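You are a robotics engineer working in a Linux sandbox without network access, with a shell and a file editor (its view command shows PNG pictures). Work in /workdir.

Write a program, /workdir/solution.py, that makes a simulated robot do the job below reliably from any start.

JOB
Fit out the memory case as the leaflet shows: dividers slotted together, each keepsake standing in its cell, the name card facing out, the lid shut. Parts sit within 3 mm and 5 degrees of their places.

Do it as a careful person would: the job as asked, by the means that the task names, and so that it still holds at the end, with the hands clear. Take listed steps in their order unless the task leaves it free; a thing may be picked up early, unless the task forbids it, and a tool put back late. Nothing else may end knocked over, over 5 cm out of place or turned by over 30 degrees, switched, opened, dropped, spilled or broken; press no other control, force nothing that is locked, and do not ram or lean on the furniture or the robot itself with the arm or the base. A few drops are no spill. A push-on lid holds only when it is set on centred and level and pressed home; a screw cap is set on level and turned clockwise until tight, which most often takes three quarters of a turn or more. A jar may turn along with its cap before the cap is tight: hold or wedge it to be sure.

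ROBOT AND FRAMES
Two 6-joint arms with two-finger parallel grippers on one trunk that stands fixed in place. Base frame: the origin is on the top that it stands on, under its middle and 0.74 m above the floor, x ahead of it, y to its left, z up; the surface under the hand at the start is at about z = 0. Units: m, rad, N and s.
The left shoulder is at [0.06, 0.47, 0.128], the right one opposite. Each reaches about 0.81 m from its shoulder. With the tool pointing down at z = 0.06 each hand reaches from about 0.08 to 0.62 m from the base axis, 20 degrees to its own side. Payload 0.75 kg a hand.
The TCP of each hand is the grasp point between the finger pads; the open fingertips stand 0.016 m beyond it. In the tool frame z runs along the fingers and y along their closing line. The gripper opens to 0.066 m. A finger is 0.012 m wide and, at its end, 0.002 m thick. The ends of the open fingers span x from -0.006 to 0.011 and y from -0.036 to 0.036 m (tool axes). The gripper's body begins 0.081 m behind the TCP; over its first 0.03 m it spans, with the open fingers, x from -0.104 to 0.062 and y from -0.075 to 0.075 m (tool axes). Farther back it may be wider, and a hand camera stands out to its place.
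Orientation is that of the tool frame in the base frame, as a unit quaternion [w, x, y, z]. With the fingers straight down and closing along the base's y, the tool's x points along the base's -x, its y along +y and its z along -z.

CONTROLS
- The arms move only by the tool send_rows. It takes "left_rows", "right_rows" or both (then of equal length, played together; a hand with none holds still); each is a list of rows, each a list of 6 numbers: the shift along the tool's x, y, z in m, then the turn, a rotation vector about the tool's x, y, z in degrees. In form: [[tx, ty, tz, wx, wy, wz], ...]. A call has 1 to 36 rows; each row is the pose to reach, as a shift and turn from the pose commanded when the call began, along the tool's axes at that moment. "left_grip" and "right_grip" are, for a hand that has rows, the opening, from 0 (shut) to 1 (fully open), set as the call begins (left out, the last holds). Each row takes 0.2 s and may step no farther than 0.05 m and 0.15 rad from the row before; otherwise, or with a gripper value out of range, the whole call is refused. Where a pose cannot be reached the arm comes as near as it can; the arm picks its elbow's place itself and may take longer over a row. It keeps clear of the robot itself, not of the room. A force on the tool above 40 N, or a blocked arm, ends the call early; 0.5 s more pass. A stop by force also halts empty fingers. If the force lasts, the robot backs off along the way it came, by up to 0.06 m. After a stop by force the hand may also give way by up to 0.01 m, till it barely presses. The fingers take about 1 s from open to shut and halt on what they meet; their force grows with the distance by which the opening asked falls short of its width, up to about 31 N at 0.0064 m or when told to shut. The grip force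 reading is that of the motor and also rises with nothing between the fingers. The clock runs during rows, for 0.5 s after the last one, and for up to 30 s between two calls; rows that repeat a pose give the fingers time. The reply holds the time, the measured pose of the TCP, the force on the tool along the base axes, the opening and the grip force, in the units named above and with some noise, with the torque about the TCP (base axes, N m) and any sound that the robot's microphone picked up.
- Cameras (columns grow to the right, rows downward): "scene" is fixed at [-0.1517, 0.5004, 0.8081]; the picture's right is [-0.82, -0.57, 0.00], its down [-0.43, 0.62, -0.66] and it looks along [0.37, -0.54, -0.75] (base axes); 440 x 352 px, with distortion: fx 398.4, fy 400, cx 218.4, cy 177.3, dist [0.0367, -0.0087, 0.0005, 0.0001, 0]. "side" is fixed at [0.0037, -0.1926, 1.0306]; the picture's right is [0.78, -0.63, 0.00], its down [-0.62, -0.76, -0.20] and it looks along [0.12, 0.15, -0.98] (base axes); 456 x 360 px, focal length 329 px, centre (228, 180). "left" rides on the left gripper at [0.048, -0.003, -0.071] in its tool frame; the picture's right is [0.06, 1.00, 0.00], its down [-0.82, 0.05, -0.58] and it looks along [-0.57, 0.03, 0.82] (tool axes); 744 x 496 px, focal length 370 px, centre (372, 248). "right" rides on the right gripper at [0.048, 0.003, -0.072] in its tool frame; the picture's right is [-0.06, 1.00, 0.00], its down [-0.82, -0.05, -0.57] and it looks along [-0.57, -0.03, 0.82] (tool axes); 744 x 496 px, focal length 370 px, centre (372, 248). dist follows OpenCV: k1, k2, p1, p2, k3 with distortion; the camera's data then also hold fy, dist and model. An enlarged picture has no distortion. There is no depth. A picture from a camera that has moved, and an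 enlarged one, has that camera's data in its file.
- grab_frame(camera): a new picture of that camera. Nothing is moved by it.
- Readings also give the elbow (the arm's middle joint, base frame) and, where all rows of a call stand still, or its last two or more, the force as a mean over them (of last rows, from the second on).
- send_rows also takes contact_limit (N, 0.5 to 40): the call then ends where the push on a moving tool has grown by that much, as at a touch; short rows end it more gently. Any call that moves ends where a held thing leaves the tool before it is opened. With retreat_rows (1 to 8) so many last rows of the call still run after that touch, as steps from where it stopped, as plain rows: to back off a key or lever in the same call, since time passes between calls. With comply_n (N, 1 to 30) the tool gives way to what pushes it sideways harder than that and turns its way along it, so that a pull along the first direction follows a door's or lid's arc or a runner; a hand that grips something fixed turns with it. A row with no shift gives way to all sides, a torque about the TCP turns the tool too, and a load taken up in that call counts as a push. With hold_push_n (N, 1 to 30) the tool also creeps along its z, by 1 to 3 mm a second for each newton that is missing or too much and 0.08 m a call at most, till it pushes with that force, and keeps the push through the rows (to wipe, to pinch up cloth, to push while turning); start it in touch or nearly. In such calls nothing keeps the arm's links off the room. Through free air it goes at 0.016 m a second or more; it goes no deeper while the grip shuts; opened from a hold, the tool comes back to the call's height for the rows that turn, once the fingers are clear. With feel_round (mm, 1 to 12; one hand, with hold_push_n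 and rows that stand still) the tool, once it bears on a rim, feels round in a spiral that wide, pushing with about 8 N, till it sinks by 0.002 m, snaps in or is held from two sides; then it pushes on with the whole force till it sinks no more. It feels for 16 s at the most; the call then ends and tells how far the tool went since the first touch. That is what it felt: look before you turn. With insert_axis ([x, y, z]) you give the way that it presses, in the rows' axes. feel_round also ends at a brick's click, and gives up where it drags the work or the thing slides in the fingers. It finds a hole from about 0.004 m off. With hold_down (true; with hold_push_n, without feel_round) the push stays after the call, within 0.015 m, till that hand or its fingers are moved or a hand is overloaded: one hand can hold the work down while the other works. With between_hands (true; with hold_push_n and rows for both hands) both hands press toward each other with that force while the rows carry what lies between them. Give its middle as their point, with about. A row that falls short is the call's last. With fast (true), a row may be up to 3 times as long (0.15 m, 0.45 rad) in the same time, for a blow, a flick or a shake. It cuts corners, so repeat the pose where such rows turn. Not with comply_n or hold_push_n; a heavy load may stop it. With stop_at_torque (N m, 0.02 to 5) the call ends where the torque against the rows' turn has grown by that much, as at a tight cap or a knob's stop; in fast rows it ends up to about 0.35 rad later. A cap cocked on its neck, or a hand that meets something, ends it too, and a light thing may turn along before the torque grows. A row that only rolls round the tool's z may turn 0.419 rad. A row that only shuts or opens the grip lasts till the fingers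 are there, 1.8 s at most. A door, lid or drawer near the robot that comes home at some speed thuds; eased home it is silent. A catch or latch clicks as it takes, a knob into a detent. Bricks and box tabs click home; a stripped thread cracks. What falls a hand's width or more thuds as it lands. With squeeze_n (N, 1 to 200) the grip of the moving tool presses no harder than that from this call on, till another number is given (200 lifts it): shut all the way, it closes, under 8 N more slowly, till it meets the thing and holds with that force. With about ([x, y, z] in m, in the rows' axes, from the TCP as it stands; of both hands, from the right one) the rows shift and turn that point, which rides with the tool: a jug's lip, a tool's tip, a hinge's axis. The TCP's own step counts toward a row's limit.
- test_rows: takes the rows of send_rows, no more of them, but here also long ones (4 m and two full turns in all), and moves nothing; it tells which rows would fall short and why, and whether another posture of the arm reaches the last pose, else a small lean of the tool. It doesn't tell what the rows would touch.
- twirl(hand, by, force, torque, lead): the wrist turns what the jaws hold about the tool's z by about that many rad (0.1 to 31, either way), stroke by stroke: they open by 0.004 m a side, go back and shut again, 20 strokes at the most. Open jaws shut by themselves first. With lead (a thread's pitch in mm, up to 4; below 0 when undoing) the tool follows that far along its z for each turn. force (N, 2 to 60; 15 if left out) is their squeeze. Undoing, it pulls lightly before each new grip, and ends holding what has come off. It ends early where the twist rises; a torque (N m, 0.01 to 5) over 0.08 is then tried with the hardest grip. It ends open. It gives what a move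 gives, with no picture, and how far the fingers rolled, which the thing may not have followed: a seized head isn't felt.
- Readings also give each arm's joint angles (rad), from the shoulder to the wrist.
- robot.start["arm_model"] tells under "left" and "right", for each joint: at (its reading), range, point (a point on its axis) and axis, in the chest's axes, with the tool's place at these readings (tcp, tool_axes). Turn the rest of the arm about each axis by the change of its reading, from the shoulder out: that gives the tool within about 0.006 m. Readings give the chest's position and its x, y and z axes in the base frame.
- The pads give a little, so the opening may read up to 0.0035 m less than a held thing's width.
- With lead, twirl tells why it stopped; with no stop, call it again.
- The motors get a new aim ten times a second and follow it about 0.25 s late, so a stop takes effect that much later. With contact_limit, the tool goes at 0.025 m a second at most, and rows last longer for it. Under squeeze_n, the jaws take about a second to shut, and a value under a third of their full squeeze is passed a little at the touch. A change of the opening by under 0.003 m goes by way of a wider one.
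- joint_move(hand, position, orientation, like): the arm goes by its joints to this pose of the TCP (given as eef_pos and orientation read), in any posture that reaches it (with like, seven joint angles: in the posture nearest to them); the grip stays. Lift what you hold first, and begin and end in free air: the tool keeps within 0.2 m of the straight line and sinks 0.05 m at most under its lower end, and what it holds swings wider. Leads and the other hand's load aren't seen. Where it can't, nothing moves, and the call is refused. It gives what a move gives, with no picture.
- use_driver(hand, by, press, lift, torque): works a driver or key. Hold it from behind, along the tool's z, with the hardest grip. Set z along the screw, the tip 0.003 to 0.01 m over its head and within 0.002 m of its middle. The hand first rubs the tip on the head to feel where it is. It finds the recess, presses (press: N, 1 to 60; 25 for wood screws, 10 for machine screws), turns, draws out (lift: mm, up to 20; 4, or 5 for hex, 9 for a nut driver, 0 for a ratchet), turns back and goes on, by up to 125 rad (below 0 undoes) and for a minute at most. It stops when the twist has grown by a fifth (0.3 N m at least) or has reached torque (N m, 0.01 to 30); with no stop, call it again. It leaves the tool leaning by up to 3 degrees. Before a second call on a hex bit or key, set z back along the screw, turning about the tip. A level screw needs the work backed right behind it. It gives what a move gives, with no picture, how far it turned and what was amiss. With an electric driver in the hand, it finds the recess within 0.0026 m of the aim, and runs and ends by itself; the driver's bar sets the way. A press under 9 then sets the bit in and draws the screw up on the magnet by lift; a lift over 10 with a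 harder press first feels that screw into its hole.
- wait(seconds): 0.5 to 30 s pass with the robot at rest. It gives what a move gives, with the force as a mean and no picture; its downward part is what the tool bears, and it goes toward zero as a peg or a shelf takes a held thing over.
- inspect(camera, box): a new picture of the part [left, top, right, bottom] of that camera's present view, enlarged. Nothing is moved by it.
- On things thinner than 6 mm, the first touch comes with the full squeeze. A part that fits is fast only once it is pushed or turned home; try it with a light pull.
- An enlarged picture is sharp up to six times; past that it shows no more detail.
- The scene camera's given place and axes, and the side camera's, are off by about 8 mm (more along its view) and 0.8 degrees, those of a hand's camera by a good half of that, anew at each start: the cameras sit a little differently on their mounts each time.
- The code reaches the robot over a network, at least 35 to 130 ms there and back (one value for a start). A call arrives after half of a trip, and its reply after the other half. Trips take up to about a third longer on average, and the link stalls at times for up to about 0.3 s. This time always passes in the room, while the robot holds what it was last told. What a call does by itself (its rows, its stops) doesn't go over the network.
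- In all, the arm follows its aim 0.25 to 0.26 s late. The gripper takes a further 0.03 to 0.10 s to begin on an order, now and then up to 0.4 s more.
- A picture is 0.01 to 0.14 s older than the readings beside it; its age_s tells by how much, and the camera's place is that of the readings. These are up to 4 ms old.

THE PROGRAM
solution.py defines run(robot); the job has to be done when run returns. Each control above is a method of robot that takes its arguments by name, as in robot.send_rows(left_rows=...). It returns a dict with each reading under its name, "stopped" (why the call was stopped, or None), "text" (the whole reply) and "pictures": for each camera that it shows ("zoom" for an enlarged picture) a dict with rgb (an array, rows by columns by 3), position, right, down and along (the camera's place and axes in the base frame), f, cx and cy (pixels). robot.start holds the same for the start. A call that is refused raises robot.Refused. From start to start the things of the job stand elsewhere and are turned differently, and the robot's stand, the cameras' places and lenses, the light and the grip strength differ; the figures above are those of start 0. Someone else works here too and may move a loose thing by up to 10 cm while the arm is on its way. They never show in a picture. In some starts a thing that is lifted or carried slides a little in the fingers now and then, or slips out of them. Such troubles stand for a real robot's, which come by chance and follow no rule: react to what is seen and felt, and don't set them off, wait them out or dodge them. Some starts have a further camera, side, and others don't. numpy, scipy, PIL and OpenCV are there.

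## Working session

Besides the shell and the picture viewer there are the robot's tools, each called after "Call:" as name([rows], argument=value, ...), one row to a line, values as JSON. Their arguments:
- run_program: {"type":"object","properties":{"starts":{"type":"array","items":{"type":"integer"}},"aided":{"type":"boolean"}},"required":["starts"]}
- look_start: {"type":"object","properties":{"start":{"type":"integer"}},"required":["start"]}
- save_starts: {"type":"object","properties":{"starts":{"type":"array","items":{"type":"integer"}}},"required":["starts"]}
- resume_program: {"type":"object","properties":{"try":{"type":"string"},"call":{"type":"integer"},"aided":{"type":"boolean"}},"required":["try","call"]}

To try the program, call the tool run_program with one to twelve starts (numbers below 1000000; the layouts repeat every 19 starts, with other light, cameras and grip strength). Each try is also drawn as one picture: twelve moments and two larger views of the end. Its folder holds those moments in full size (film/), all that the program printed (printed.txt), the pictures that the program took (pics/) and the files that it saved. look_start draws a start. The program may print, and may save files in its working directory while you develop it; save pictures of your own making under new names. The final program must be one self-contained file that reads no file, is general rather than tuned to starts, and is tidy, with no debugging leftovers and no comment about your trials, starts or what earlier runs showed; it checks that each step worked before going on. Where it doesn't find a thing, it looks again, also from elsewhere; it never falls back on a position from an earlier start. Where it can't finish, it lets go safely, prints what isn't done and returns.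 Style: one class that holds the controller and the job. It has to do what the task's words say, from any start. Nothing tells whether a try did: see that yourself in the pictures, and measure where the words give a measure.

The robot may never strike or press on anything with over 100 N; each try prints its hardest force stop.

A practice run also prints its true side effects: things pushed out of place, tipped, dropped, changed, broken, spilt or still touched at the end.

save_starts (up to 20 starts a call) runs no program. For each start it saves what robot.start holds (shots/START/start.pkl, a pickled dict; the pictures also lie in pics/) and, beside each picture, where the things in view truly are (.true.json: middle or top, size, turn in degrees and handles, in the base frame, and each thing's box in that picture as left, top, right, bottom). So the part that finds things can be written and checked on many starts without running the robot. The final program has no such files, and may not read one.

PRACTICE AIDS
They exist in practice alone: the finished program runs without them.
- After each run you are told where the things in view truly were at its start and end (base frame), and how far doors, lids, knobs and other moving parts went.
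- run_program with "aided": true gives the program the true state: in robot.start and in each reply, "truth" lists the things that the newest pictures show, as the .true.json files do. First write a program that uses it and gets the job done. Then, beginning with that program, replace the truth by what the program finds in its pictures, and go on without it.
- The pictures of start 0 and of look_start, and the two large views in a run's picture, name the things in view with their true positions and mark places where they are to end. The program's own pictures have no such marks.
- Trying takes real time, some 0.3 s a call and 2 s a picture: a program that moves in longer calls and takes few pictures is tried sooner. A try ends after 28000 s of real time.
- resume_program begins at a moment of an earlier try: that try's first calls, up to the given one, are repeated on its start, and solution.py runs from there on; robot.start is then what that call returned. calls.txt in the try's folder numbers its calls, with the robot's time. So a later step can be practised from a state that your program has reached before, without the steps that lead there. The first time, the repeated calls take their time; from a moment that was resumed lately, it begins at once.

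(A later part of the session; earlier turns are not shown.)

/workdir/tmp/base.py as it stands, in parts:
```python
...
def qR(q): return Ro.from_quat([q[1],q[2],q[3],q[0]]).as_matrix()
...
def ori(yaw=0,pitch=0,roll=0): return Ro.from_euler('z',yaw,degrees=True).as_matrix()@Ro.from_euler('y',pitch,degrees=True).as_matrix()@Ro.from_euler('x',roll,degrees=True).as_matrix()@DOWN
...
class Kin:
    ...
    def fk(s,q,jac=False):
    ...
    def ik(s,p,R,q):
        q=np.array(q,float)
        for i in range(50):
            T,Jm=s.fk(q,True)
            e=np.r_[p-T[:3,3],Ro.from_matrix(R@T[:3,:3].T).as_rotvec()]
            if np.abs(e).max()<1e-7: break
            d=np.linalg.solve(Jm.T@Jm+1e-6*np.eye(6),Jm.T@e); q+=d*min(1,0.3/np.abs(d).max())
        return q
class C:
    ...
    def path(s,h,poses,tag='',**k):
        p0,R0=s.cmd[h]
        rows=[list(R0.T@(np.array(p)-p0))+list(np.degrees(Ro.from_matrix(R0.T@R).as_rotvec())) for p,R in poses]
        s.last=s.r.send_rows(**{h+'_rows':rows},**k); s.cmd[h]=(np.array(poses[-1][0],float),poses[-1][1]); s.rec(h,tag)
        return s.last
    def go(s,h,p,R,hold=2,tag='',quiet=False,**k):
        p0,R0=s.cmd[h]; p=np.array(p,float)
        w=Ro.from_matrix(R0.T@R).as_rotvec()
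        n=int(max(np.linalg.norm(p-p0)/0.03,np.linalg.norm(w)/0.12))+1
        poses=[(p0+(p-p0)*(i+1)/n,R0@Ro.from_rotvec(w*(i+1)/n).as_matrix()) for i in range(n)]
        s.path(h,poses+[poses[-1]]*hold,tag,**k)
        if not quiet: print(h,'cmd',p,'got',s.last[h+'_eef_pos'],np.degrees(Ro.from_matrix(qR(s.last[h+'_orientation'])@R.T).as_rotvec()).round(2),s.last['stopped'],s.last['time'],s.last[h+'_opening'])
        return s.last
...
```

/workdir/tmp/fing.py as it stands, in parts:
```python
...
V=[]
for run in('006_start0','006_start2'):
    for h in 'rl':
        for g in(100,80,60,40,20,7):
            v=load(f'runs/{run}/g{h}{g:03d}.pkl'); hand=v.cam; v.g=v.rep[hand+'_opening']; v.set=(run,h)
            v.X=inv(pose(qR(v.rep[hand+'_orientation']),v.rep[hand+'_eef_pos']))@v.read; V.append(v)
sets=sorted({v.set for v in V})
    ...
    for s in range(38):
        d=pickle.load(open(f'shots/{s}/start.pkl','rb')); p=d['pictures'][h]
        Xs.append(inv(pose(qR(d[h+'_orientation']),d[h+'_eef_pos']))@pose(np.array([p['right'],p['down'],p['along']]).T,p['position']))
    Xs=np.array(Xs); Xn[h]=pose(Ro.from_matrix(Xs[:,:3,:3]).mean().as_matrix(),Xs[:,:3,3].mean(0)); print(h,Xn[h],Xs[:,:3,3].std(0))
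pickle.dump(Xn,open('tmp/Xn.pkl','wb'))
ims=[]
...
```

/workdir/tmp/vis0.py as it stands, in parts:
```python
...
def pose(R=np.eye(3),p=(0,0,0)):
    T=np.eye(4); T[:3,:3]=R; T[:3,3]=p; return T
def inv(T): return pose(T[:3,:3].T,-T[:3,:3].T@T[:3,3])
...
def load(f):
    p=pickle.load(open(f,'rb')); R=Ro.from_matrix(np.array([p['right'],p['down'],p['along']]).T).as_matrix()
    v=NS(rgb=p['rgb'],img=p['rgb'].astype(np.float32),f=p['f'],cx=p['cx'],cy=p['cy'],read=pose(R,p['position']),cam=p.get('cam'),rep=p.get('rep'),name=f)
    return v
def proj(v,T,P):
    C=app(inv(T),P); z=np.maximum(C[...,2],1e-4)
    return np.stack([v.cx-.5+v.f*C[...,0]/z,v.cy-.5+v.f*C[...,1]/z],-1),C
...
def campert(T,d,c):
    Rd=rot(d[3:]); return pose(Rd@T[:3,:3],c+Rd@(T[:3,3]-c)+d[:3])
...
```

View /workdir/tmp/a.png

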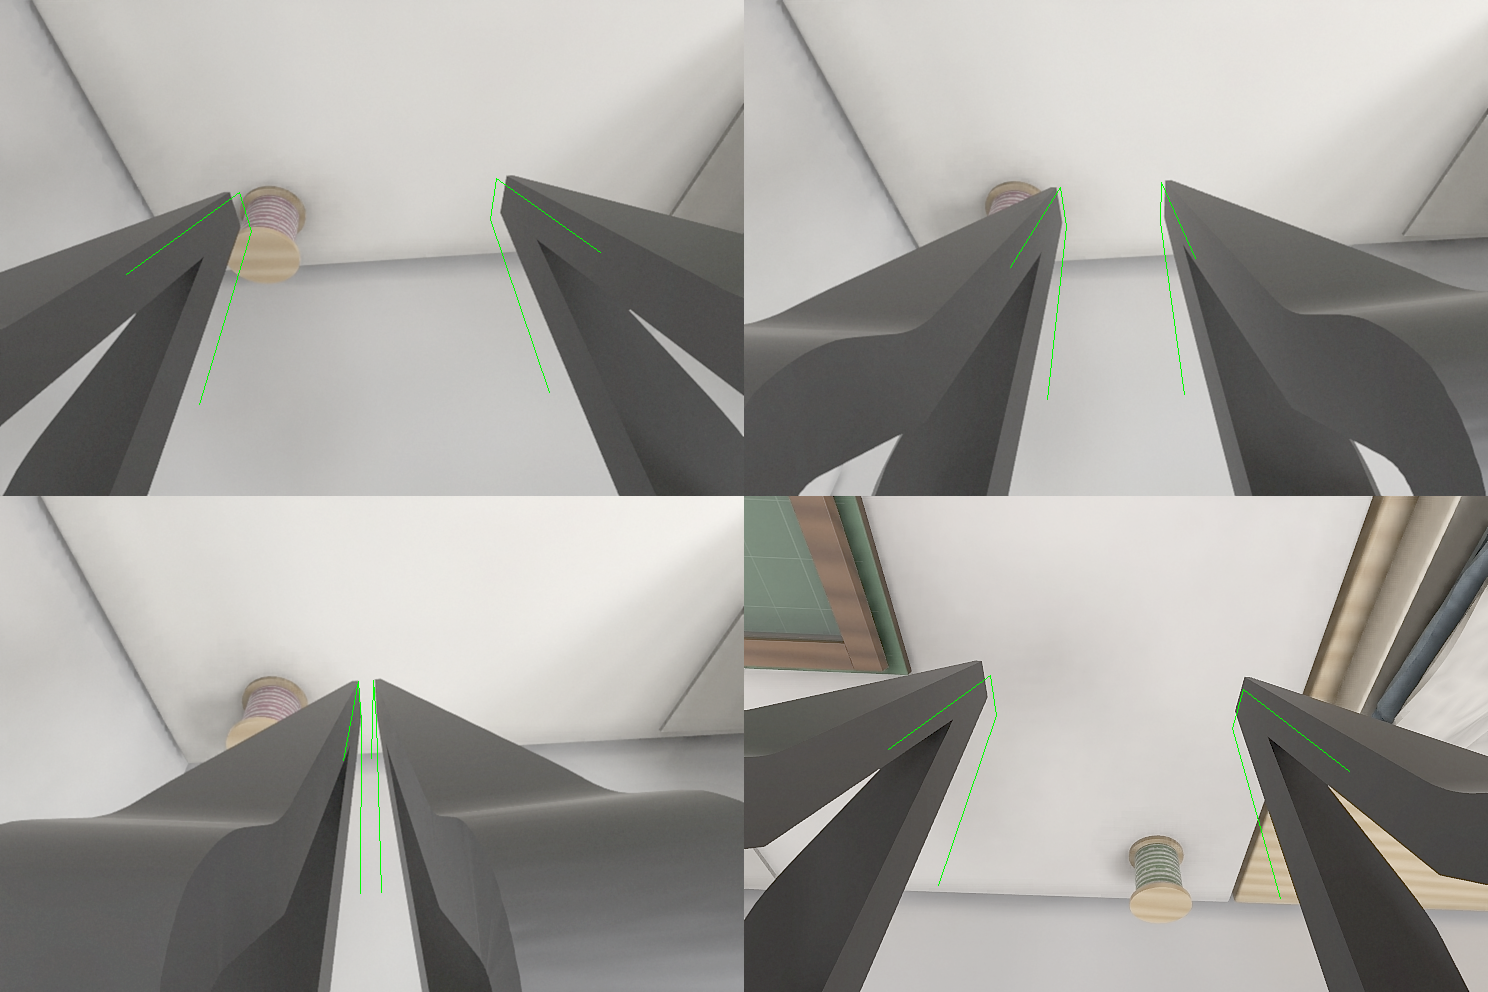

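```bash
cd /workdir; cat > tmp/fing2.py <<'E'
from vis0 import *
from scipy.optimize import least_squares
from scipy.ndimage import gaussian_filter1d as gf
Xn=pickle.load(open('tmp/Xn.pkl','rb'))
V=[]
for run in('006_start0','006_start2'):
    for h in 'rl':
        for g in(100,80,60,40,20,7):
            v=load(f'runs/{run}/g{h}{g:03d}.pkl'); hand=v.cam; v.g=0.066*g/100; v.set=(run,hand); v.hand=hand; v.k=len(V)
            v.X=inv(pose(qR(v.rep[hand+'_orientation']),v.rep[hand+'_eef_pos']))@v.read; V.append(v)
            if g in(100,40): print(run,h,v.X[:3,3]*1000)
for s in range(38):
    d=pickle.load(open(f'shots/{s}/start.pkl','rb'))
    for h in('left','right'):
        p=d['pictures'][h]; V.append(NS(rgb=p['rgb'],img=p['rgb'].astype(np.float32),f=p['f'],cx=p['cx'],cy=p['cy'],g=0.066,set=(s,h),hand=h,k=0))
sets=list(dict.fromkeys(v.set for v in V))
F0=np.array([-6,0,16, 6,0,16, 6,2,16, -17,4,-34, 16,12,-14.])
def segs(F,g):
    P=F.reshape(5,3)/1000+[0,g/2,0]; out=[]
    for s in(-1,1):
        Q=P*[1,s,1]; out+=[(Q[3],Q[0],s,30),(Q[0],Q[1],s,8),(Q[2],Q[4],s,25)]
    return out
def pts(F,g):
    P=[];D=[];Sg=[]
    for a,b,s,n in segs(F,g):
        t=np.linspace(.12,.88,n)[:,None]; P.append(a+t*(b-a)); D.append(np.tile(b-a,(n,1))); Sg+=[s]*n
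    return np.vstack(P),np.vstack(D),np.array(Sg)
def X_of(h,d): return campert(Xn[h],d,Xn[h][:3,3])
def meas(v,X,F,R):
    P,D,Sg=pts(F,v.g); uv=proj(v,X,P)[0]; t=proj(v,X,P+D*1e-3)[0]-uv; t/=np.linalg.norm(t,axis=1)[:,None]; n=np.stack([-t[:,1],t[:,0]],1)*-Sg[:,None]
    s=np.arange(-R-3,R+4.); g=(uv[:,None]+s[None,:,None]*n[:,None]).astype(np.float32)
    L=cv2.remap(cv2.GaussianBlur(v.img.mean(2),(0,0),.7),g[...,0],g[...,1],cv2.INTER_LINEAR,borderMode=cv2.BORDER_REPLICATE)
    d=gf(L,1,axis=1,order=1); rel=d/(gf(L,1.5,axis=1)+8); dark=np.roll(L,4,1)<80
    k=(rel*dark)[:,3:-3].argmax(1)+3; i=np.arange(len(k)); sub=.5*(d[i,k-1]-d[i,k+1])/np.minimum(d[i,k-1]-2*d[i,k]+d[i,k+1],-1e-6)
    ok=(rel[i,k]>.1)&(uv[:,0]>5)&(uv[:,0]<739)&(uv[:,1]<490)
    return uv+(s[k]+np.clip(sub,-1,1))[:,None]*n,n,ok
F=F0.copy(); Dd={s:np.zeros(6) for s in sets}; dg=np.zeros(24)
sg=np.repeat([.003,.01],3)
for it,R in enumerate([45,35,20,10,5,3,3]):
    act=[v for v in V if it>=2 or v.set in sets[:4]]
    for v in act: v.m=meas(v,X_of(v.hand,Dd[v.set]),F,R if v.set in sets[:4] else [0,0,45,25,10,4,3][it])
    for inner in range(4):
        H=np.diag(np.r_[np.ones(15)*.05,np.ones(24)*3]); G=-H@np.r_[F-F0,dg]; blocks={}; rs=[]
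        for st in sets:
            vs=[v for v in act if v.set==st]
            if not vs: continue
            def res(F,d,dg): return np.concatenate([(((proj(v,X_of(v.hand,d),pts(F,v.g+(dg[v.k]/1000 if v.g<.065 else 0))[0])[0]-v.m[0])*v.m[1]).sum(1))[v.m[2]] for v in vs])
            r=res(F,Dd[st],dg); Jd=np.stack([(res(F,Dd[st]+e*1e-5,dg)-r)/1e-5 for e in np.eye(6)],1)
            Jf=np.stack([(res(F+e*.01,Dd[st],dg)-r)/.01 for e in np.eye(15)]+[(res(F,Dd[st],dg+e*.01)-r)/.01 if st in sets[:4] else 0*r for e in np.eye(24)],1)
            c=max(np.median(abs(r))*2,.5); w=1/(1+(r/c)**2)/c**2*.3; rs.append(np.median(abs(r)))
            A=(Jd.T*w)@Jd+np.diag(1/sg**2); Bm=(Jd.T*w)@Jf; a=-(Jd.T*w)@r-Dd[st]/sg**2
            H+=(Jf.T*w)@Jf-Bm.T@np.linalg.solve(A,Bm); G+=-(Jf.T*w)@r-Bm.T@np.linalg.solve(A,a); blocks[st]=(A,Bm,a)
        x=np.linalg.solve(H,G); F+=x[:15]; dg+=x[15:]
        for st,(A,Bm,a) in blocks.items(): Dd[st]+=np.linalg.solve(A,a-Bm@x)
    print(it,np.round(np.percentile(rs,[10,50,90,100]),2),F.round(2))
print(dg.round(2)); 
for s in sets[:12]: print(s,(Dd[s][:3]*1000).round(2),np.degrees(Dd[s][3:]).round(2))
A=np.array(list(Dd.values())); print(A.mean(0)*1000,A.std(0)*1000,abs(A).max(0)*1000)
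pickle.dump((F,{s:X_of(s[1],Dd[s]) for s in sets}),open('tmp/fing.pkl','wb'))
E
python3 tmp/fing2.py
```

```text
006_start0 r [ 47.0671   3.7169 -70.7905]
006_start0 r [ 47.3893   3.7201 -71.0618]
006_start0 l [ 48.2814  -3.0457 -71.8686]
006_start0 l [ 48.3379  -3.2906 -71.9553]
006_start2 r [ 47.3827   2.7567 -71.0049]
006_start2 r [ 47.0905   2.2573 -71.2995]
006_start2 l [ 47.347   -2.2442 -71.874 ]
006_start2 l [ 47.4317  -2.3388 -71.7843]
0 [0.11 0.2  0.34 0.38] [ -0.8   -0.07  12.79   2.35  -0.24  14.49  13.88   4.57   1.15 -15.87   4.17 -28.56  18.13  15.57 -20.86]
1 [0.1  0.1  0.13 0.14] [  0.15  -0.27  12.28   6.33  -0.49  14.67   9.48   0.71  14.3  -16.12   4.35 -32.75  15.48  13.68 -14.97]
2 [0.11 0.24 2.45 5.77] [ -0.87  -0.39  14.53   9.38  -0.44  16.11   7.38  -2.08  22.5  -18.91   4.7  -34.78  13.69  12.01  -9.16]
3 [0.06 0.1  0.15 1.82] [ -0.76  -0.41  14.89   8.4   -0.3   14.83   8.15  -0.3   18.94 -20.46   5.14 -38.88  13.83  11.97  -9.07]
4 [0.03 0.05 0.09 0.34] [ -0.77  -0.41  14.9    5.93  -0.34  15.07   8.55   0.63  16.97 -19.69   4.92 -36.76  14.73  13.96 -13.54]
5 [0.02 0.04 0.06 0.12] [ -0.81  -0.39  14.95   5.79  -0.33  15.06   8.89   1.46  15.25 -18.43   4.56 -33.29  15.01  14.59 -15.  ]
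6 [0.02 0.03 0.06 0.09] [ -0.81  -0.39  14.96   6.36  -0.33  15.06   8.72   1.09  16.11 -18.63   4.62 -33.88  14.78  14.1  -13.88]
[ 0.    0.35  0.65 -0.02  0.31 -0.03  0.    0.34  0.59 -0.05  0.24 -0.1   0.    0.33  0.6  -0.05  0.24 -0.09  0.    0.35  0.65 -0.01  0.31 -0.01]
('006_start0', 'right') [-0.91  0.73  5.94] [-0.14  0.13  0.1 ]
('006_start0', 'left') [-1.37  0.62  0.73] [ 0.04  0.35 -0.19]
('006_start2', 'right') [-4.17 -3.63  2.61] [0.15 0.36 0.1 ]
('006_start2', 'left') [-4.25 -5.88  4.17] [0.04 0.07 0.46]
(0, 'left') [-1.23  0.49  0.88] [-0.02  0.2  -0.21]
(0, 'right') [-0.86  0.79  5.98] [-0.12  0.06  0.11]
(1, 'left') [ 3.23  5.04 -0.09] [-0.13 -0.63 -0.08]
(1, 'right') [ 5.83  4.66 -2.08] [-0.1   0.19  0.08]
(2, 'left') [-4.26 -6.08  4.13] [-0.06  0.06  0.43]
(2, 'right') [-4.11 -3.54  2.63] [0.18 0.29 0.12]
(3, 'left') [-0.89 -1.83 -0.68] [-0.88 -0.1   0.06]
(3, 'right') [ 4.79 -6.09 -5.23] [0.08 0.07 0.22]
[-0.0304 -0.3473  0.0092 -0.4098 -0.0303  0.3933] [3.4632 2.838  4.5055 4.8766 4.5936 4.7232] [ 8.9103  6.9506 10.7751 15.3455 12.7155 11.8569]
```

```bash
cd /workdir
cat > tmp/kin1.py <<'E'
from vis0 import *
q,VT=pickle.load(open('tmp/ba.pkl','rb')); F,X=pickle.load(open('tmp/fing.pkl','rb'))
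for run,off in(('006_start0',(0.265,-0.015,0)),('006_start2',(0.315,-0.015,0))):
    st=pickle.load(open(f'runs/{run}/start.pkl','rb')); prev={}
    for n,T in VT:
        if run not in n: continue
        v=load(n); h=v.cam; K=Kin(st,h); qm=np.array(v.rep[h+'_joint angles'])[J]
        Tt=pose(p=off)@T@inv(X[(run,h)]); Tr=pose(qR(v.rep[h+'_orientation']),v.rep[h+'_eef_pos'])
        qt=K.ik(Tt[:3,3],Tt[:3,:3],qm); qr=K.ik(Tr[:3,3],Tr[:3,:3],qm)
        f=lambda v,n=1:' '.join(f'{x:6.{n}f}' for x in v)
        print(n[-7:-4],h[0],f(qr,2),'| dq',f((qt-qr)*1000),'| dp',f((Tt[:3,3]-Tr[:3,3])*1000),'|',''.join('+' if d>.01 else '-' if d<-.01 else '.' for d in qr-prev.get(h,qr))); prev[h]=qr
E
python3 tmp/kin1.py
```

```text
v00 r   0.90   0.72   0.45   0.36   2.18   1.08 | dq   -1.0  -41.5   80.0    9.1  -58.6  -37.8 | dp   -2.3    2.3   -0.6 | ......
v01 r   1.02   0.45   1.24   0.18   1.58   1.01 | dq    0.7  -14.2   23.4   15.6  -31.9  -21.6 | dp   -2.5    2.4   -0.1 | +-+---
v02 r   1.20   0.34   1.55  -0.14   1.22   1.25 | dq    1.8   -9.9   16.6   15.1  -28.3  -17.4 | dp   -3.3    2.3   -0.6 | +-+--+
v03 r   1.09   0.35   1.59  -0.14   1.14   1.14 | dq    1.3   -8.7   15.3   15.2  -25.0  -17.9 | dp   -2.9    2.2   -0.5 | -.+.--
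v04 r   1.09   0.35   1.59  -0.14   1.14   0.36 | dq    0.4   -9.5   17.1   17.1  -27.3  -18.6 | dp   -2.9    2.1   -0.7 | .....-
v05 r   1.10   0.41   1.51  -0.14   1.17  -0.41 | dq    0.2   -9.8   17.0   18.7  -25.5  -21.4 | dp   -3.2    2.0   -0.5 | ++-.+-
v06 r   1.21   0.49   1.24  -0.22   1.61  -0.34 | dq    0.3   -8.2   14.8   20.4  -23.3  -18.5 | dp   -3.5    2.3   -1.9 | ++--++
v07 r   1.11   0.42   1.50  -0.13   1.17   1.15 | dq    1.0   -9.9   17.1   15.0  -28.0  -18.9 | dp   -2.7    2.3   -0.4 | --++-+
v08 r   1.11   0.42   1.50  -0.13   1.17   1.93 | dq    1.9  -11.6   20.4   12.9  -29.5  -17.4 | dp   -3.0    1.8   -0.5 | .....+
v09 r   1.11   0.42   1.50  -0.14   1.17   2.72 | dq    2.2   -9.7   17.5   11.4  -25.2  -14.8 | dp   -2.9    1.7   -0.6 | .....+
v10 r   0.97   0.04   1.90   0.04   0.92   2.49 | dq    2.1  -10.4   13.9   10.7  -22.7  -14.7 | dp   -1.9    1.5    0.9 | --++--
v11 r   0.85  -0.18   2.31  -0.13   0.92   2.49 | dq    4.0  -10.6   12.1   12.5  -19.4  -14.0 | dp   -2.5    2.2   -0.2 | --+-..
v12 r   0.84  -0.18   2.31  -0.12   0.92   0.91 | dq    3.5  -13.1   15.9   13.0  -24.7  -15.0 | dp   -2.6    2.1   -0.5 | .....-
v13 r   0.84  -0.18   2.31   0.03   1.02   0.82 | dq    2.6  -12.8   15.4   15.8  -25.5  -16.2 | dp   -2.2    2.4   -0.5 | ...++-
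v14 r   0.85  -0.18   2.31  -0.12   0.92  -0.65 | dq    2.4  -10.2   11.7   17.8  -18.9  -20.9 | dp   -2.8    2.4   -0.3 | ...---
v15 r   0.98  -0.26   2.41  -0.14   0.92  -0.51 | dq    4.3  -10.1   11.3   17.6  -19.2  -16.9 | dp   -3.3    2.5   -0.5 | +-+-.+
v16 r   0.80  -0.01   2.10  -0.12   0.96  -0.71 | dq   -2.2   -9.4   12.9   21.0  -21.4  -23.7 | dp   -2.1    2.0   -0.4 | -+-++-
v17 r   0.43  -0.07   1.66   0.13   1.84   0.44 | dq   -4.4  -16.2   19.4   18.2  -26.6  -25.2 | dp   -1.3    2.1   -1.2 | ---+++
v18 l   0.59   0.10   1.44   0.26   1.96   0.64 | dq    7.2    5.2   -2.3  -13.7   -2.0  -16.4 | dp    1.0   -0.5   -1.9 | ......
v19 l   0.85  -0.09   2.13   0.14   1.21   0.79 | dq    6.2    4.1    1.8  -15.5   -5.3  -16.5 | dp    0.9    0.8   -2.0 | +-+--+
v20 l   0.91  -0.13   2.20   0.00   1.07  -0.65 | dq    6.9    5.2   -0.4  -17.3   -1.2  -15.6 | dp    0.9    0.5   -1.4 | +-+---
v21 l   1.06  -0.21   2.28  -0.00   1.07  -0.51 | dq    7.4    6.6    0.3  -18.0   -1.7  -14.6 | dp    1.1    0.6   -1.8 | +-+..+
v22 l   0.92  -0.14   2.21  -0.00   1.06   0.91 | dq    6.4    4.5    0.4  -18.0   -2.6  -15.6 | dp    1.2    0.6   -1.3 | -+-..+
v23 l   0.92  -0.14   2.21  -0.00   1.06   2.49 | dq    7.9    2.1    2.6  -20.9   -4.2  -12.4 | dp    1.1    0.9   -1.2 | .....+
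v25 l   0.64   0.13   1.89   0.01   1.13  -0.94 | dq    5.1    5.3   -3.6  -14.6    3.0  -19.8 | dp    0.8    0.4   -1.0 | -+-.+-
v26 l   1.16   0.59   1.14  -0.01   1.42  -0.41 | dq    5.5   10.1   -7.2  -17.3    3.2  -18.4 | dp    0.9   -0.5   -3.0 | ++--++
v27 l   1.16   0.59   1.13  -0.01   1.42   1.15 | dq    4.3    6.1   -1.3  -16.5   -1.3  -20.9 | dp    1.1    0.0   -2.7 | .....+
v28 l   1.16   0.59   1.13  -0.01   1.42   2.73 | dq    6.5    5.1    1.5  -20.9   -3.7  -15.3 | dp    0.8    0.1   -3.0 | .....+
v00 r   0.91   0.74   0.43   0.37   2.20   1.10 | dq   12.1  -49.6   79.8  -16.2  -76.5  -56.1 | dp   -3.2    6.1    1.5 | ......
v01 r   1.02   0.46   1.23   0.19   1.59   1.01 | dq   15.3  -11.8   18.6   -7.2  -41.3  -38.2 | dp   -3.2    5.6   -0.9 | +-+---
v02 r   1.21   0.34   1.55  -0.13   1.22   1.24 | dq   17.7   -8.0   10.7   -9.1  -36.3  -34.2 | dp   -4.5    6.8    1.0 | +-+--+
v03 r   1.09   0.35   1.59  -0.13   1.14   1.14 | dq   17.2   -8.1   11.5   -9.3  -35.3  -32.6 | dp   -3.8    6.8    1.0 | -.+.--
v04 r   1.09   0.35   1.59  -0.12   1.14   0.36 | dq   15.5   -6.0    7.1   -5.6  -30.8  -39.0 | dp   -3.5    7.0    1.2 | .....-
v05 r   1.10   0.40   1.51  -0.13   1.18  -0.41 | dq   15.4   -6.1    8.1   -4.8  -31.3  -40.0 | dp   -3.9    7.0    0.9 | ++-.+-
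v06 r   1.21   0.49   1.24  -0.21   1.62  -0.34 | dq   14.7   -5.5    7.3   -3.0  -30.2  -35.9 | dp   -4.0    6.6   -0.4 | ++--++
v07 r   1.11   0.43   1.49  -0.12   1.18   1.15 | dq   16.6   -8.4   12.2   -8.7  -36.2  -34.4 | dp   -4.0    6.9    1.0 | --++-+
v08 r   1.11   0.43   1.50  -0.13   1.18   1.93 | dq   16.7   -7.3   10.9   -8.7  -35.3  -34.1 | dp   -4.0    7.0    0.8 | .....+
v09 r   1.11   0.42   1.50  -0.12   1.18   2.71 | dq   17.8   -9.1   13.5  -12.0  -36.1  -33.4 | dp   -4.1    6.5    0.9 | .....+
v10 r   0.97   0.03   1.89   0.06   0.94   2.49 | dq   20.6  -11.3   14.3  -16.4  -38.1  -28.7 | dp   -3.0    5.4    1.8 | --++--
v11 r   0.85  -0.18   2.31  -0.11   0.93   2.48 | dq   25.9  -12.8   12.9  -17.1  -31.2  -23.0 | dp   -1.9    5.4    0.9 | --+---
v12 r   0.85  -0.18   2.31  -0.12   0.93   0.92 | dq   22.7  -10.8   11.2  -11.1  -31.0  -29.6 | dp   -1.7    5.7    0.7 | .....-
v13 r   0.84  -0.18   2.31   0.04   1.03   0.81 | dq   21.9  -12.2   12.3   -7.9  -34.5  -33.5 | dp   -1.2    4.9   -0.1 | ...++-
v14 r   0.85  -0.18   2.31  -0.12   0.93  -0.66 | dq   25.2   -9.8    9.6  -11.8  -26.6  -26.9 | dp   -2.3    5.9    0.8 | ...---
v15 r   0.99  -0.27   2.42  -0.13   0.92  -0.50 | dq   30.2   -5.6    4.5  -11.8  -25.1  -22.3 | dp   -2.7    7.0    0.8 | +-+-.+
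v16 r   0.79  -0.02   2.11  -0.11   0.96  -0.72 | dq   20.0   -7.7    9.7  -11.3  -27.7  -30.6 | dp   -1.7    5.8    0.6 | -+-++-
v17 r   0.42  -0.08   1.66   0.14   1.86   0.43 | dq   13.8  -19.0   22.6  -10.3  -36.7  -37.1 | dp   -0.7    2.0   -2.5 | ---+++
```

```bash
cd /workdir; cp tmp/base.py solution.py; cat >> solution.py <<'E'
def run(robot):
    c=C(robot)
    c.go('left',[0.25,0.30,0.2],ori(0,0))
    h='right'; p0=np.array([0.265,-0.05,0.11]); R0=ori(0,0)
    c.go(h,p0,R0)
    K=c.kin[h]; q0=K.ik(p0,R0,np.array(c.last[h+'_joint angles'])[J])
    def gq(q,tag,hold=0):
        T=K.fk(q); c.go(h,T[:3,3],T[:3,:3],hold=hold,tag=tag,quiet=True)
    q=q0.copy()
    for j,st in((5,.0012),(4,.0012),(0,.0008),(1,.0012)):
        q[j]+=0.03; gq(q,f'j{j}')
        for k in range(14):
            q[j]+=st; gq(q,f'j{j}')
    p,R=c.cmd[h]; p=p+[0,0,-.015]; c.go(h,p,R,tag='z')
    for k in range(16):
        p=p+[0,0,-.0003]; c.go(h,p,R,hold=0,tag='z',quiet=True)
E
```

```text
(no output)
```

Call:
run_program(starts=[0])

```text
start 0: the program ran to its end; ended at 65 s after 79 calls; force stops 0; side effects: none; picture: runs/007_start0/film.png
truly, at the start (base frame, m): long divider middle [0.185, 0.245, 0.021], turned -90.0 degrees; short divider middle [0.185, -0.245, 0.021], turned -90.0 degrees; long divider middle [0.232, 0.245, 0.021], turned -90.0 degrees; short divider middle [0.232, -0.245, 0.021], turned -90.0 degrees; model lighthouse middle [0.137, -0.149, 0.018], turned 13.0 degrees; little sand jar middle [0.265, -0.319, 0.022], turned 72.0 degrees; sea urchin shell middle [0.402, 0.091, 0.017], turned -29.0 degrees; pocket compass middle [0.384, -0.34, 0.013], turned 33.0 degrees; beach pebble middle [0.138, 0.045, 0.012], turned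 6.0 degrees; model buoy middle [0.163, -0.35, 0.021], turned 86.0 degrees; kite string reel middle [0.324, -0.279, 0.019], turned 2.0 degrees; larch cone middle [0.238, -0.383, 0.022], turned -100.0 degrees; green-topped film tub middle [0.064, 0.143, 0.015], turned -105.0 degrees; glazed lid middle [0.358, 0.25, 0.021], turned -90.0 degrees; seaside name card middle [0.285, -0.21, 0.022], turned -90.0 degrees; memory case middle [0.262, -0.015, 0.028], turned -90.0 degrees
truly, at the end (base frame, m): long divider middle [0.185, 0.245, 0.021], turned -90.0 degrees; short divider middle [0.185, -0.245, 0.021], turned -90.0 degrees; long divider middle [0.232, 0.245, 0.021], turned -90.0 degrees; short divider middle [0.232, -0.245, 0.021], turned -90.0 degrees; model lighthouse middle [0.137, -0.149, 0.018], turned 13.0 degrees; little sand jar middle [0.265, -0.319, 0.022], turned 72.0 degrees; sea urchin shell middle [0.402, 0.091, 0.017], turned -29.0 degrees; pocket compass middle [0.384, -0.34, 0.013], turned 33.0 degrees; beach pebble middle [0.138, 0.045, 0.012], turned 6.0 degrees; model buoy middle [0.163, -0.35, 0.021], turned 86.0 degrees; kite string reel middle [0.324, -0.279, 0.019], turned 2.0 degrees; larch cone middle [0.238, -0.383, 0.022], turned -100.0 degrees; green-topped film tub middle [0.064, 0.143, 0.015], turned -105.0 degrees; glazed lid middle [0.358, 0.25, 0.021], turned -90.0 degrees; seaside name card middle [0.285, -0.21, 0.022], turned -90.0 degrees; memory case middle [0.262, -0.015, 0.028], turned -90.0 degrees
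left cmd [0.25 0.3  0.2 ] got [0.2507, 0.2993, 0.2017] [-0.46 -0.11  0.23] None 2.4 0.066
right cmd [ 0.265 -0.05   0.11 ] got [0.2671, -0.0513, 0.1141] [ 0.34 -0.34 -0.11] None 4.6 0.066
right cmd [ 0.2432 -0.0517  0.0738] got [0.2468, -0.0506, 0.0804] [ 0.67 -0.65 -0.12] None 52.6 0.066
```

```bash
cd /workdir; cat > tmp/an4.py <<'E'
import sys; sys.path.insert(0,'tmp')
from base import *
run=sys.argv[1]
st=pickle.load(open(run+'/start.pkl','rb')); log=pickle.load(open(run+'/log.pkl','rb'))
h='right';K=Kin(st,h); prev=None; out={}
for i,l in enumerate(log):
    if l['h']!=h: continue
    r=l['rep']; qm=np.array(r[h+'_joint angles'])[J]
    qc=K.ik(*l['cmd'],qm); qr=K.ik(np.array(r[h+'_eef_pos']),qR(r[h+'_orientation']),qm)
    if prev is not None:
        if l['tag']=='z': out.setdefault('z',[]).append(tuple(((np.array(r[h+'_eef_pos'])-prev[2])*1000).round(1).tolist()))
        else: j=int(l['tag'][1]); out.setdefault(l['tag'],[]).append((round(float(qm[j]-prev[0][j])*1000),round(float(qr[j]-prev[1][j])*1000,1)))
    prev=(qm,qr,np.array(r[h+'_eef_pos']))
for k,v in out.items(): print(k,v)
print(np.diff([l['rep']['time'] for l in log])[5:12])
E
python3 tmp/an4.py $(ls -d runs/*_start0 | tail -1)
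```

```text
j5 [(27, 25.9), (0, 0.0), (0, 0.2), (0, 0.0), (7, 7.1), (0, 0.1), (0, 0.0), (0, 0.1), (0, 0.1), (7, 7.1), (2, 2.1), (0, 0.0), (0, 0.3), (0, 0.5), (0, 0.0)]
j4 [(23, 22.1), (5, 6.1), (0, 0.0), (0, 0.0), (0, -0.1), (0, 0.0), (0, 0.0), (0, -0.3), (0, -0.3), (10, 10.1), (0, 0.2), (0, -0.5), (4, 3.8), (0, 0.5), (0, -0.3)]
j0 [(26, 26.2), (0, 0.3), (0, 0.2), (0, 0.1), (0, 0.2), (2, -0.0), (0, 0.0), (2, 3.0), (0, 0.2), (0, 0.0), (2, 1.9), (1, 0.3), (0, 0.0), (0, 0.5), (0, 0.2)]
j1 [(25, 22.8), (3, 3.9), (0, 0.0), (0, 0.2), (0, 0.4), (0, -0.0), (0, -0.9), (0, 0.5), (2, 1.0), (7, 9.3), (2, 1.7), (0, -0.2), (2, 0.4), (0, 0.3), (1, 0.9)]
z [(0.9, 2.4, -11.7), (-0.1, 0.1, -1.7), (0.0, 0.0, -0.2), (0.1, 0.4, -0.1), (0.0, -0.1, -0.2), (0.0, -0.4, -0.2), (0.0, 0.0, -0.1), (-0.1, -0.1, -0.2), (-0.1, 0.0, -0.9), (-0.1, -0.1, -0.2), (-0.1, -0.1, -0.2), (0.0, 0.3, -0.6), (-0.1, -0.1, -0.4), (-0.1, -0.1, -0.1), (0.1, -0.1, -0.2), (0.0, 0.0, -0.1), (0.1, 0.4, -0.2)]
[0.8 0.8 0.7 0.8 0.8 0.8 0.9]
```

```bash
cd /workdir; ls; ls tmp; cat tmp/base.py
```

```text
pics
runs
shots
solution.py
start0
tmp
Ts0.pkl
Xn.pkl
a.png
an1.py
an2.py
an3.py
an4.py
b.png
ba.pkl
ba.py
base.py
c.png
cams.py
explore1.py
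fing.pkl
fing.py
fing2.py
kin1.py
list.py
mont.py
o00.png
o01.png
o02.png
o03.png
o04.png
o05.png
o06.png
o07.png
o08.png
o09.png
o10.png
o11.png
o12.png
o13.png
o14.png
o15.png
o16.png
o17.png
o18.png
o19.png
o20.png
o21.png
o22.png
o23.png
o24.png
o25.png
o26.png
o27.png
o28.png
p0.png
p1.png
p13.png
p17.png
p18.png
p19.png
p2.png
p3.png
p4.png
p5.png
scenes.png
sides.png
t1.py
t2.py
t3.py
vis0.py
import numpy as np, cv2, os, sys, pickle, time
from scipy.spatial.transform import Rotation as Ro
np.set_printoptions(precision=4,suppress=True,linewidth=200)
def qR(q): return Ro.from_quat([q[1],q[2],q[3],q[0]]).as_matrix()
DOWN=np.diag([-1.,1,-1])
def ori(yaw=0,pitch=0,roll=0): return Ro.from_euler('z',yaw,degrees=True).as_matrix()@Ro.from_euler('y',pitch,degrees=True).as_matrix()@Ro.from_euler('x',roll,degrees=True).as_matrix()@DOWN
J=[0,1,3,4,5,6]
class Kin:
    def __init__(s,start,h):
        m=start['arm_model'][h]; c=np.array(start['chest position'])
        s.at=np.array(m['at'])[J]; s.pt=np.array(m['point'])[J]+c; s.ax=np.array(m['axis'])[J]; s.ax/=np.linalg.norm(s.ax,axis=1)[:,None]
        s.T=np.eye(4); s.T[:3,3]=np.array(m['tcp'])+c; s.T[:3,:3]=Ro.from_matrix(np.array(m['tool_axes']).T).as_matrix()
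    def fk(s,q,jac=False):
        T=np.eye(4); A=[];P=[]
        for i in range(6):
            A.append(T[:3,:3]@s.ax[i]); P.append(T[:3,:3]@s.pt[i]+T[:3,3])
            E=np.eye(4); E[:3,:3]=cv2.Rodrigues(s.ax[i]*(q[i]-s.at[i]))[0]; E[:3,3]=s.pt[i]-E[:3,:3]@s.pt[i]
            T=T@E
        T=T@s.T
        if not jac: return T
        A=np.array(A);P=np.array(P)
        return T,np.vstack([np.cross(A,T[:3,3]-P).T,A.T])
    def ik(s,p,R,q):
        q=np.array(q,float)
        for i in range(50):
            T,Jm=s.fk(q,True)
            e=np.r_[p-T[:3,3],Ro.from_matrix(R@T[:3,:3].T).as_rotvec()]
            if np.abs(e).max()<1e-7: break
            d=np.linalg.solve(Jm.T@Jm+1e-6*np.eye(6),Jm.T@e); q+=d*min(1,0.3/np.abs(d).max())
        return q
class C:
    def __init__(s,r):
        s.r=r; s.last=r.start; s.log=[]; s.n=0
        s.cmd={h:(np.array(r.start[h+'_eef_pos']),qR(r.start[h+'_orientation'])) for h in('left','right')}
        s.kin={h:Kin(r.start,h) for h in('left','right')}
        pickle.dump(r.start,open('start.pkl','wb'))
    def rec(s,h,tag):
        s.log.append(dict(h=h,tag=tag,cmd=s.cmd[h],rep={k:v for k,v in s.last.items() if k not in('pictures',)}))
        pickle.dump(s.log,open('log.pkl','wb'))
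    def path(s,h,poses,tag='',**k):
        p0,R0=s.cmd[h]
        rows=[list(R0.T@(np.array(p)-p0))+list(np.degrees(Ro.from_matrix(R0.T@R).as_rotvec())) for p,R in poses]
        s.last=s.r.send_rows(**{h+'_rows':rows},**k); s.cmd[h]=(np.array(poses[-1][0],float),poses[-1][1]); s.rec(h,tag)
        return s.last
    def go(s,h,p,R,hold=2,tag='',quiet=False,**k):
        p0,R0=s.cmd[h]; p=np.array(p,float)
        w=Ro.from_matrix(R0.T@R).as_rotvec()
        n=int(max(np.linalg.norm(p-p0)/0.03,np.linalg.norm(w)/0.12))+1
        poses=[(p0+(p-p0)*(i+1)/n,R0@Ro.from_rotvec(w*(i+1)/n).as_matrix()) for i in range(n)]
        s.path(h,poses+[poses[-1]]*hold,tag,**k)
        if not quiet: print(h,'cmd',p,'got',s.last[h+'_eef_pos'],np.degrees(Ro.from_matrix(qR(s.last[h+'_orientation'])@R.T).as_rotvec()).round(2),s.last['stopped'],s.last['time'],s.last[h+'_opening'])
        return s.last
    def grip(s,h,g,**k): return s.path(h,[s.cmd[h]]*2,'grip',**{h+'_grip':g},**k)
    def shot(s,cam,name,box=None):
        r=s.r.grab_frame(camera=cam) if box is None else s.r.inspect(camera=cam,box=[int(b) for b in box])
        p=dict(r['pictures'][cam if box is None else 'zoom']); p['cam']=cam; p['rep']={k:v for k,v in s.last.items() if k!='pictures'}; p['rep2']={k:v for k,v in r.items() if k!='pictures'}
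        pickle.dump(p,open(name+'.pkl','wb'))
        im=p['rgb'][...,::-1]
        if cam in('left','right'): im=im[::-1,::-1]
        cv2.imwrite(name+'.png',im); return p
```

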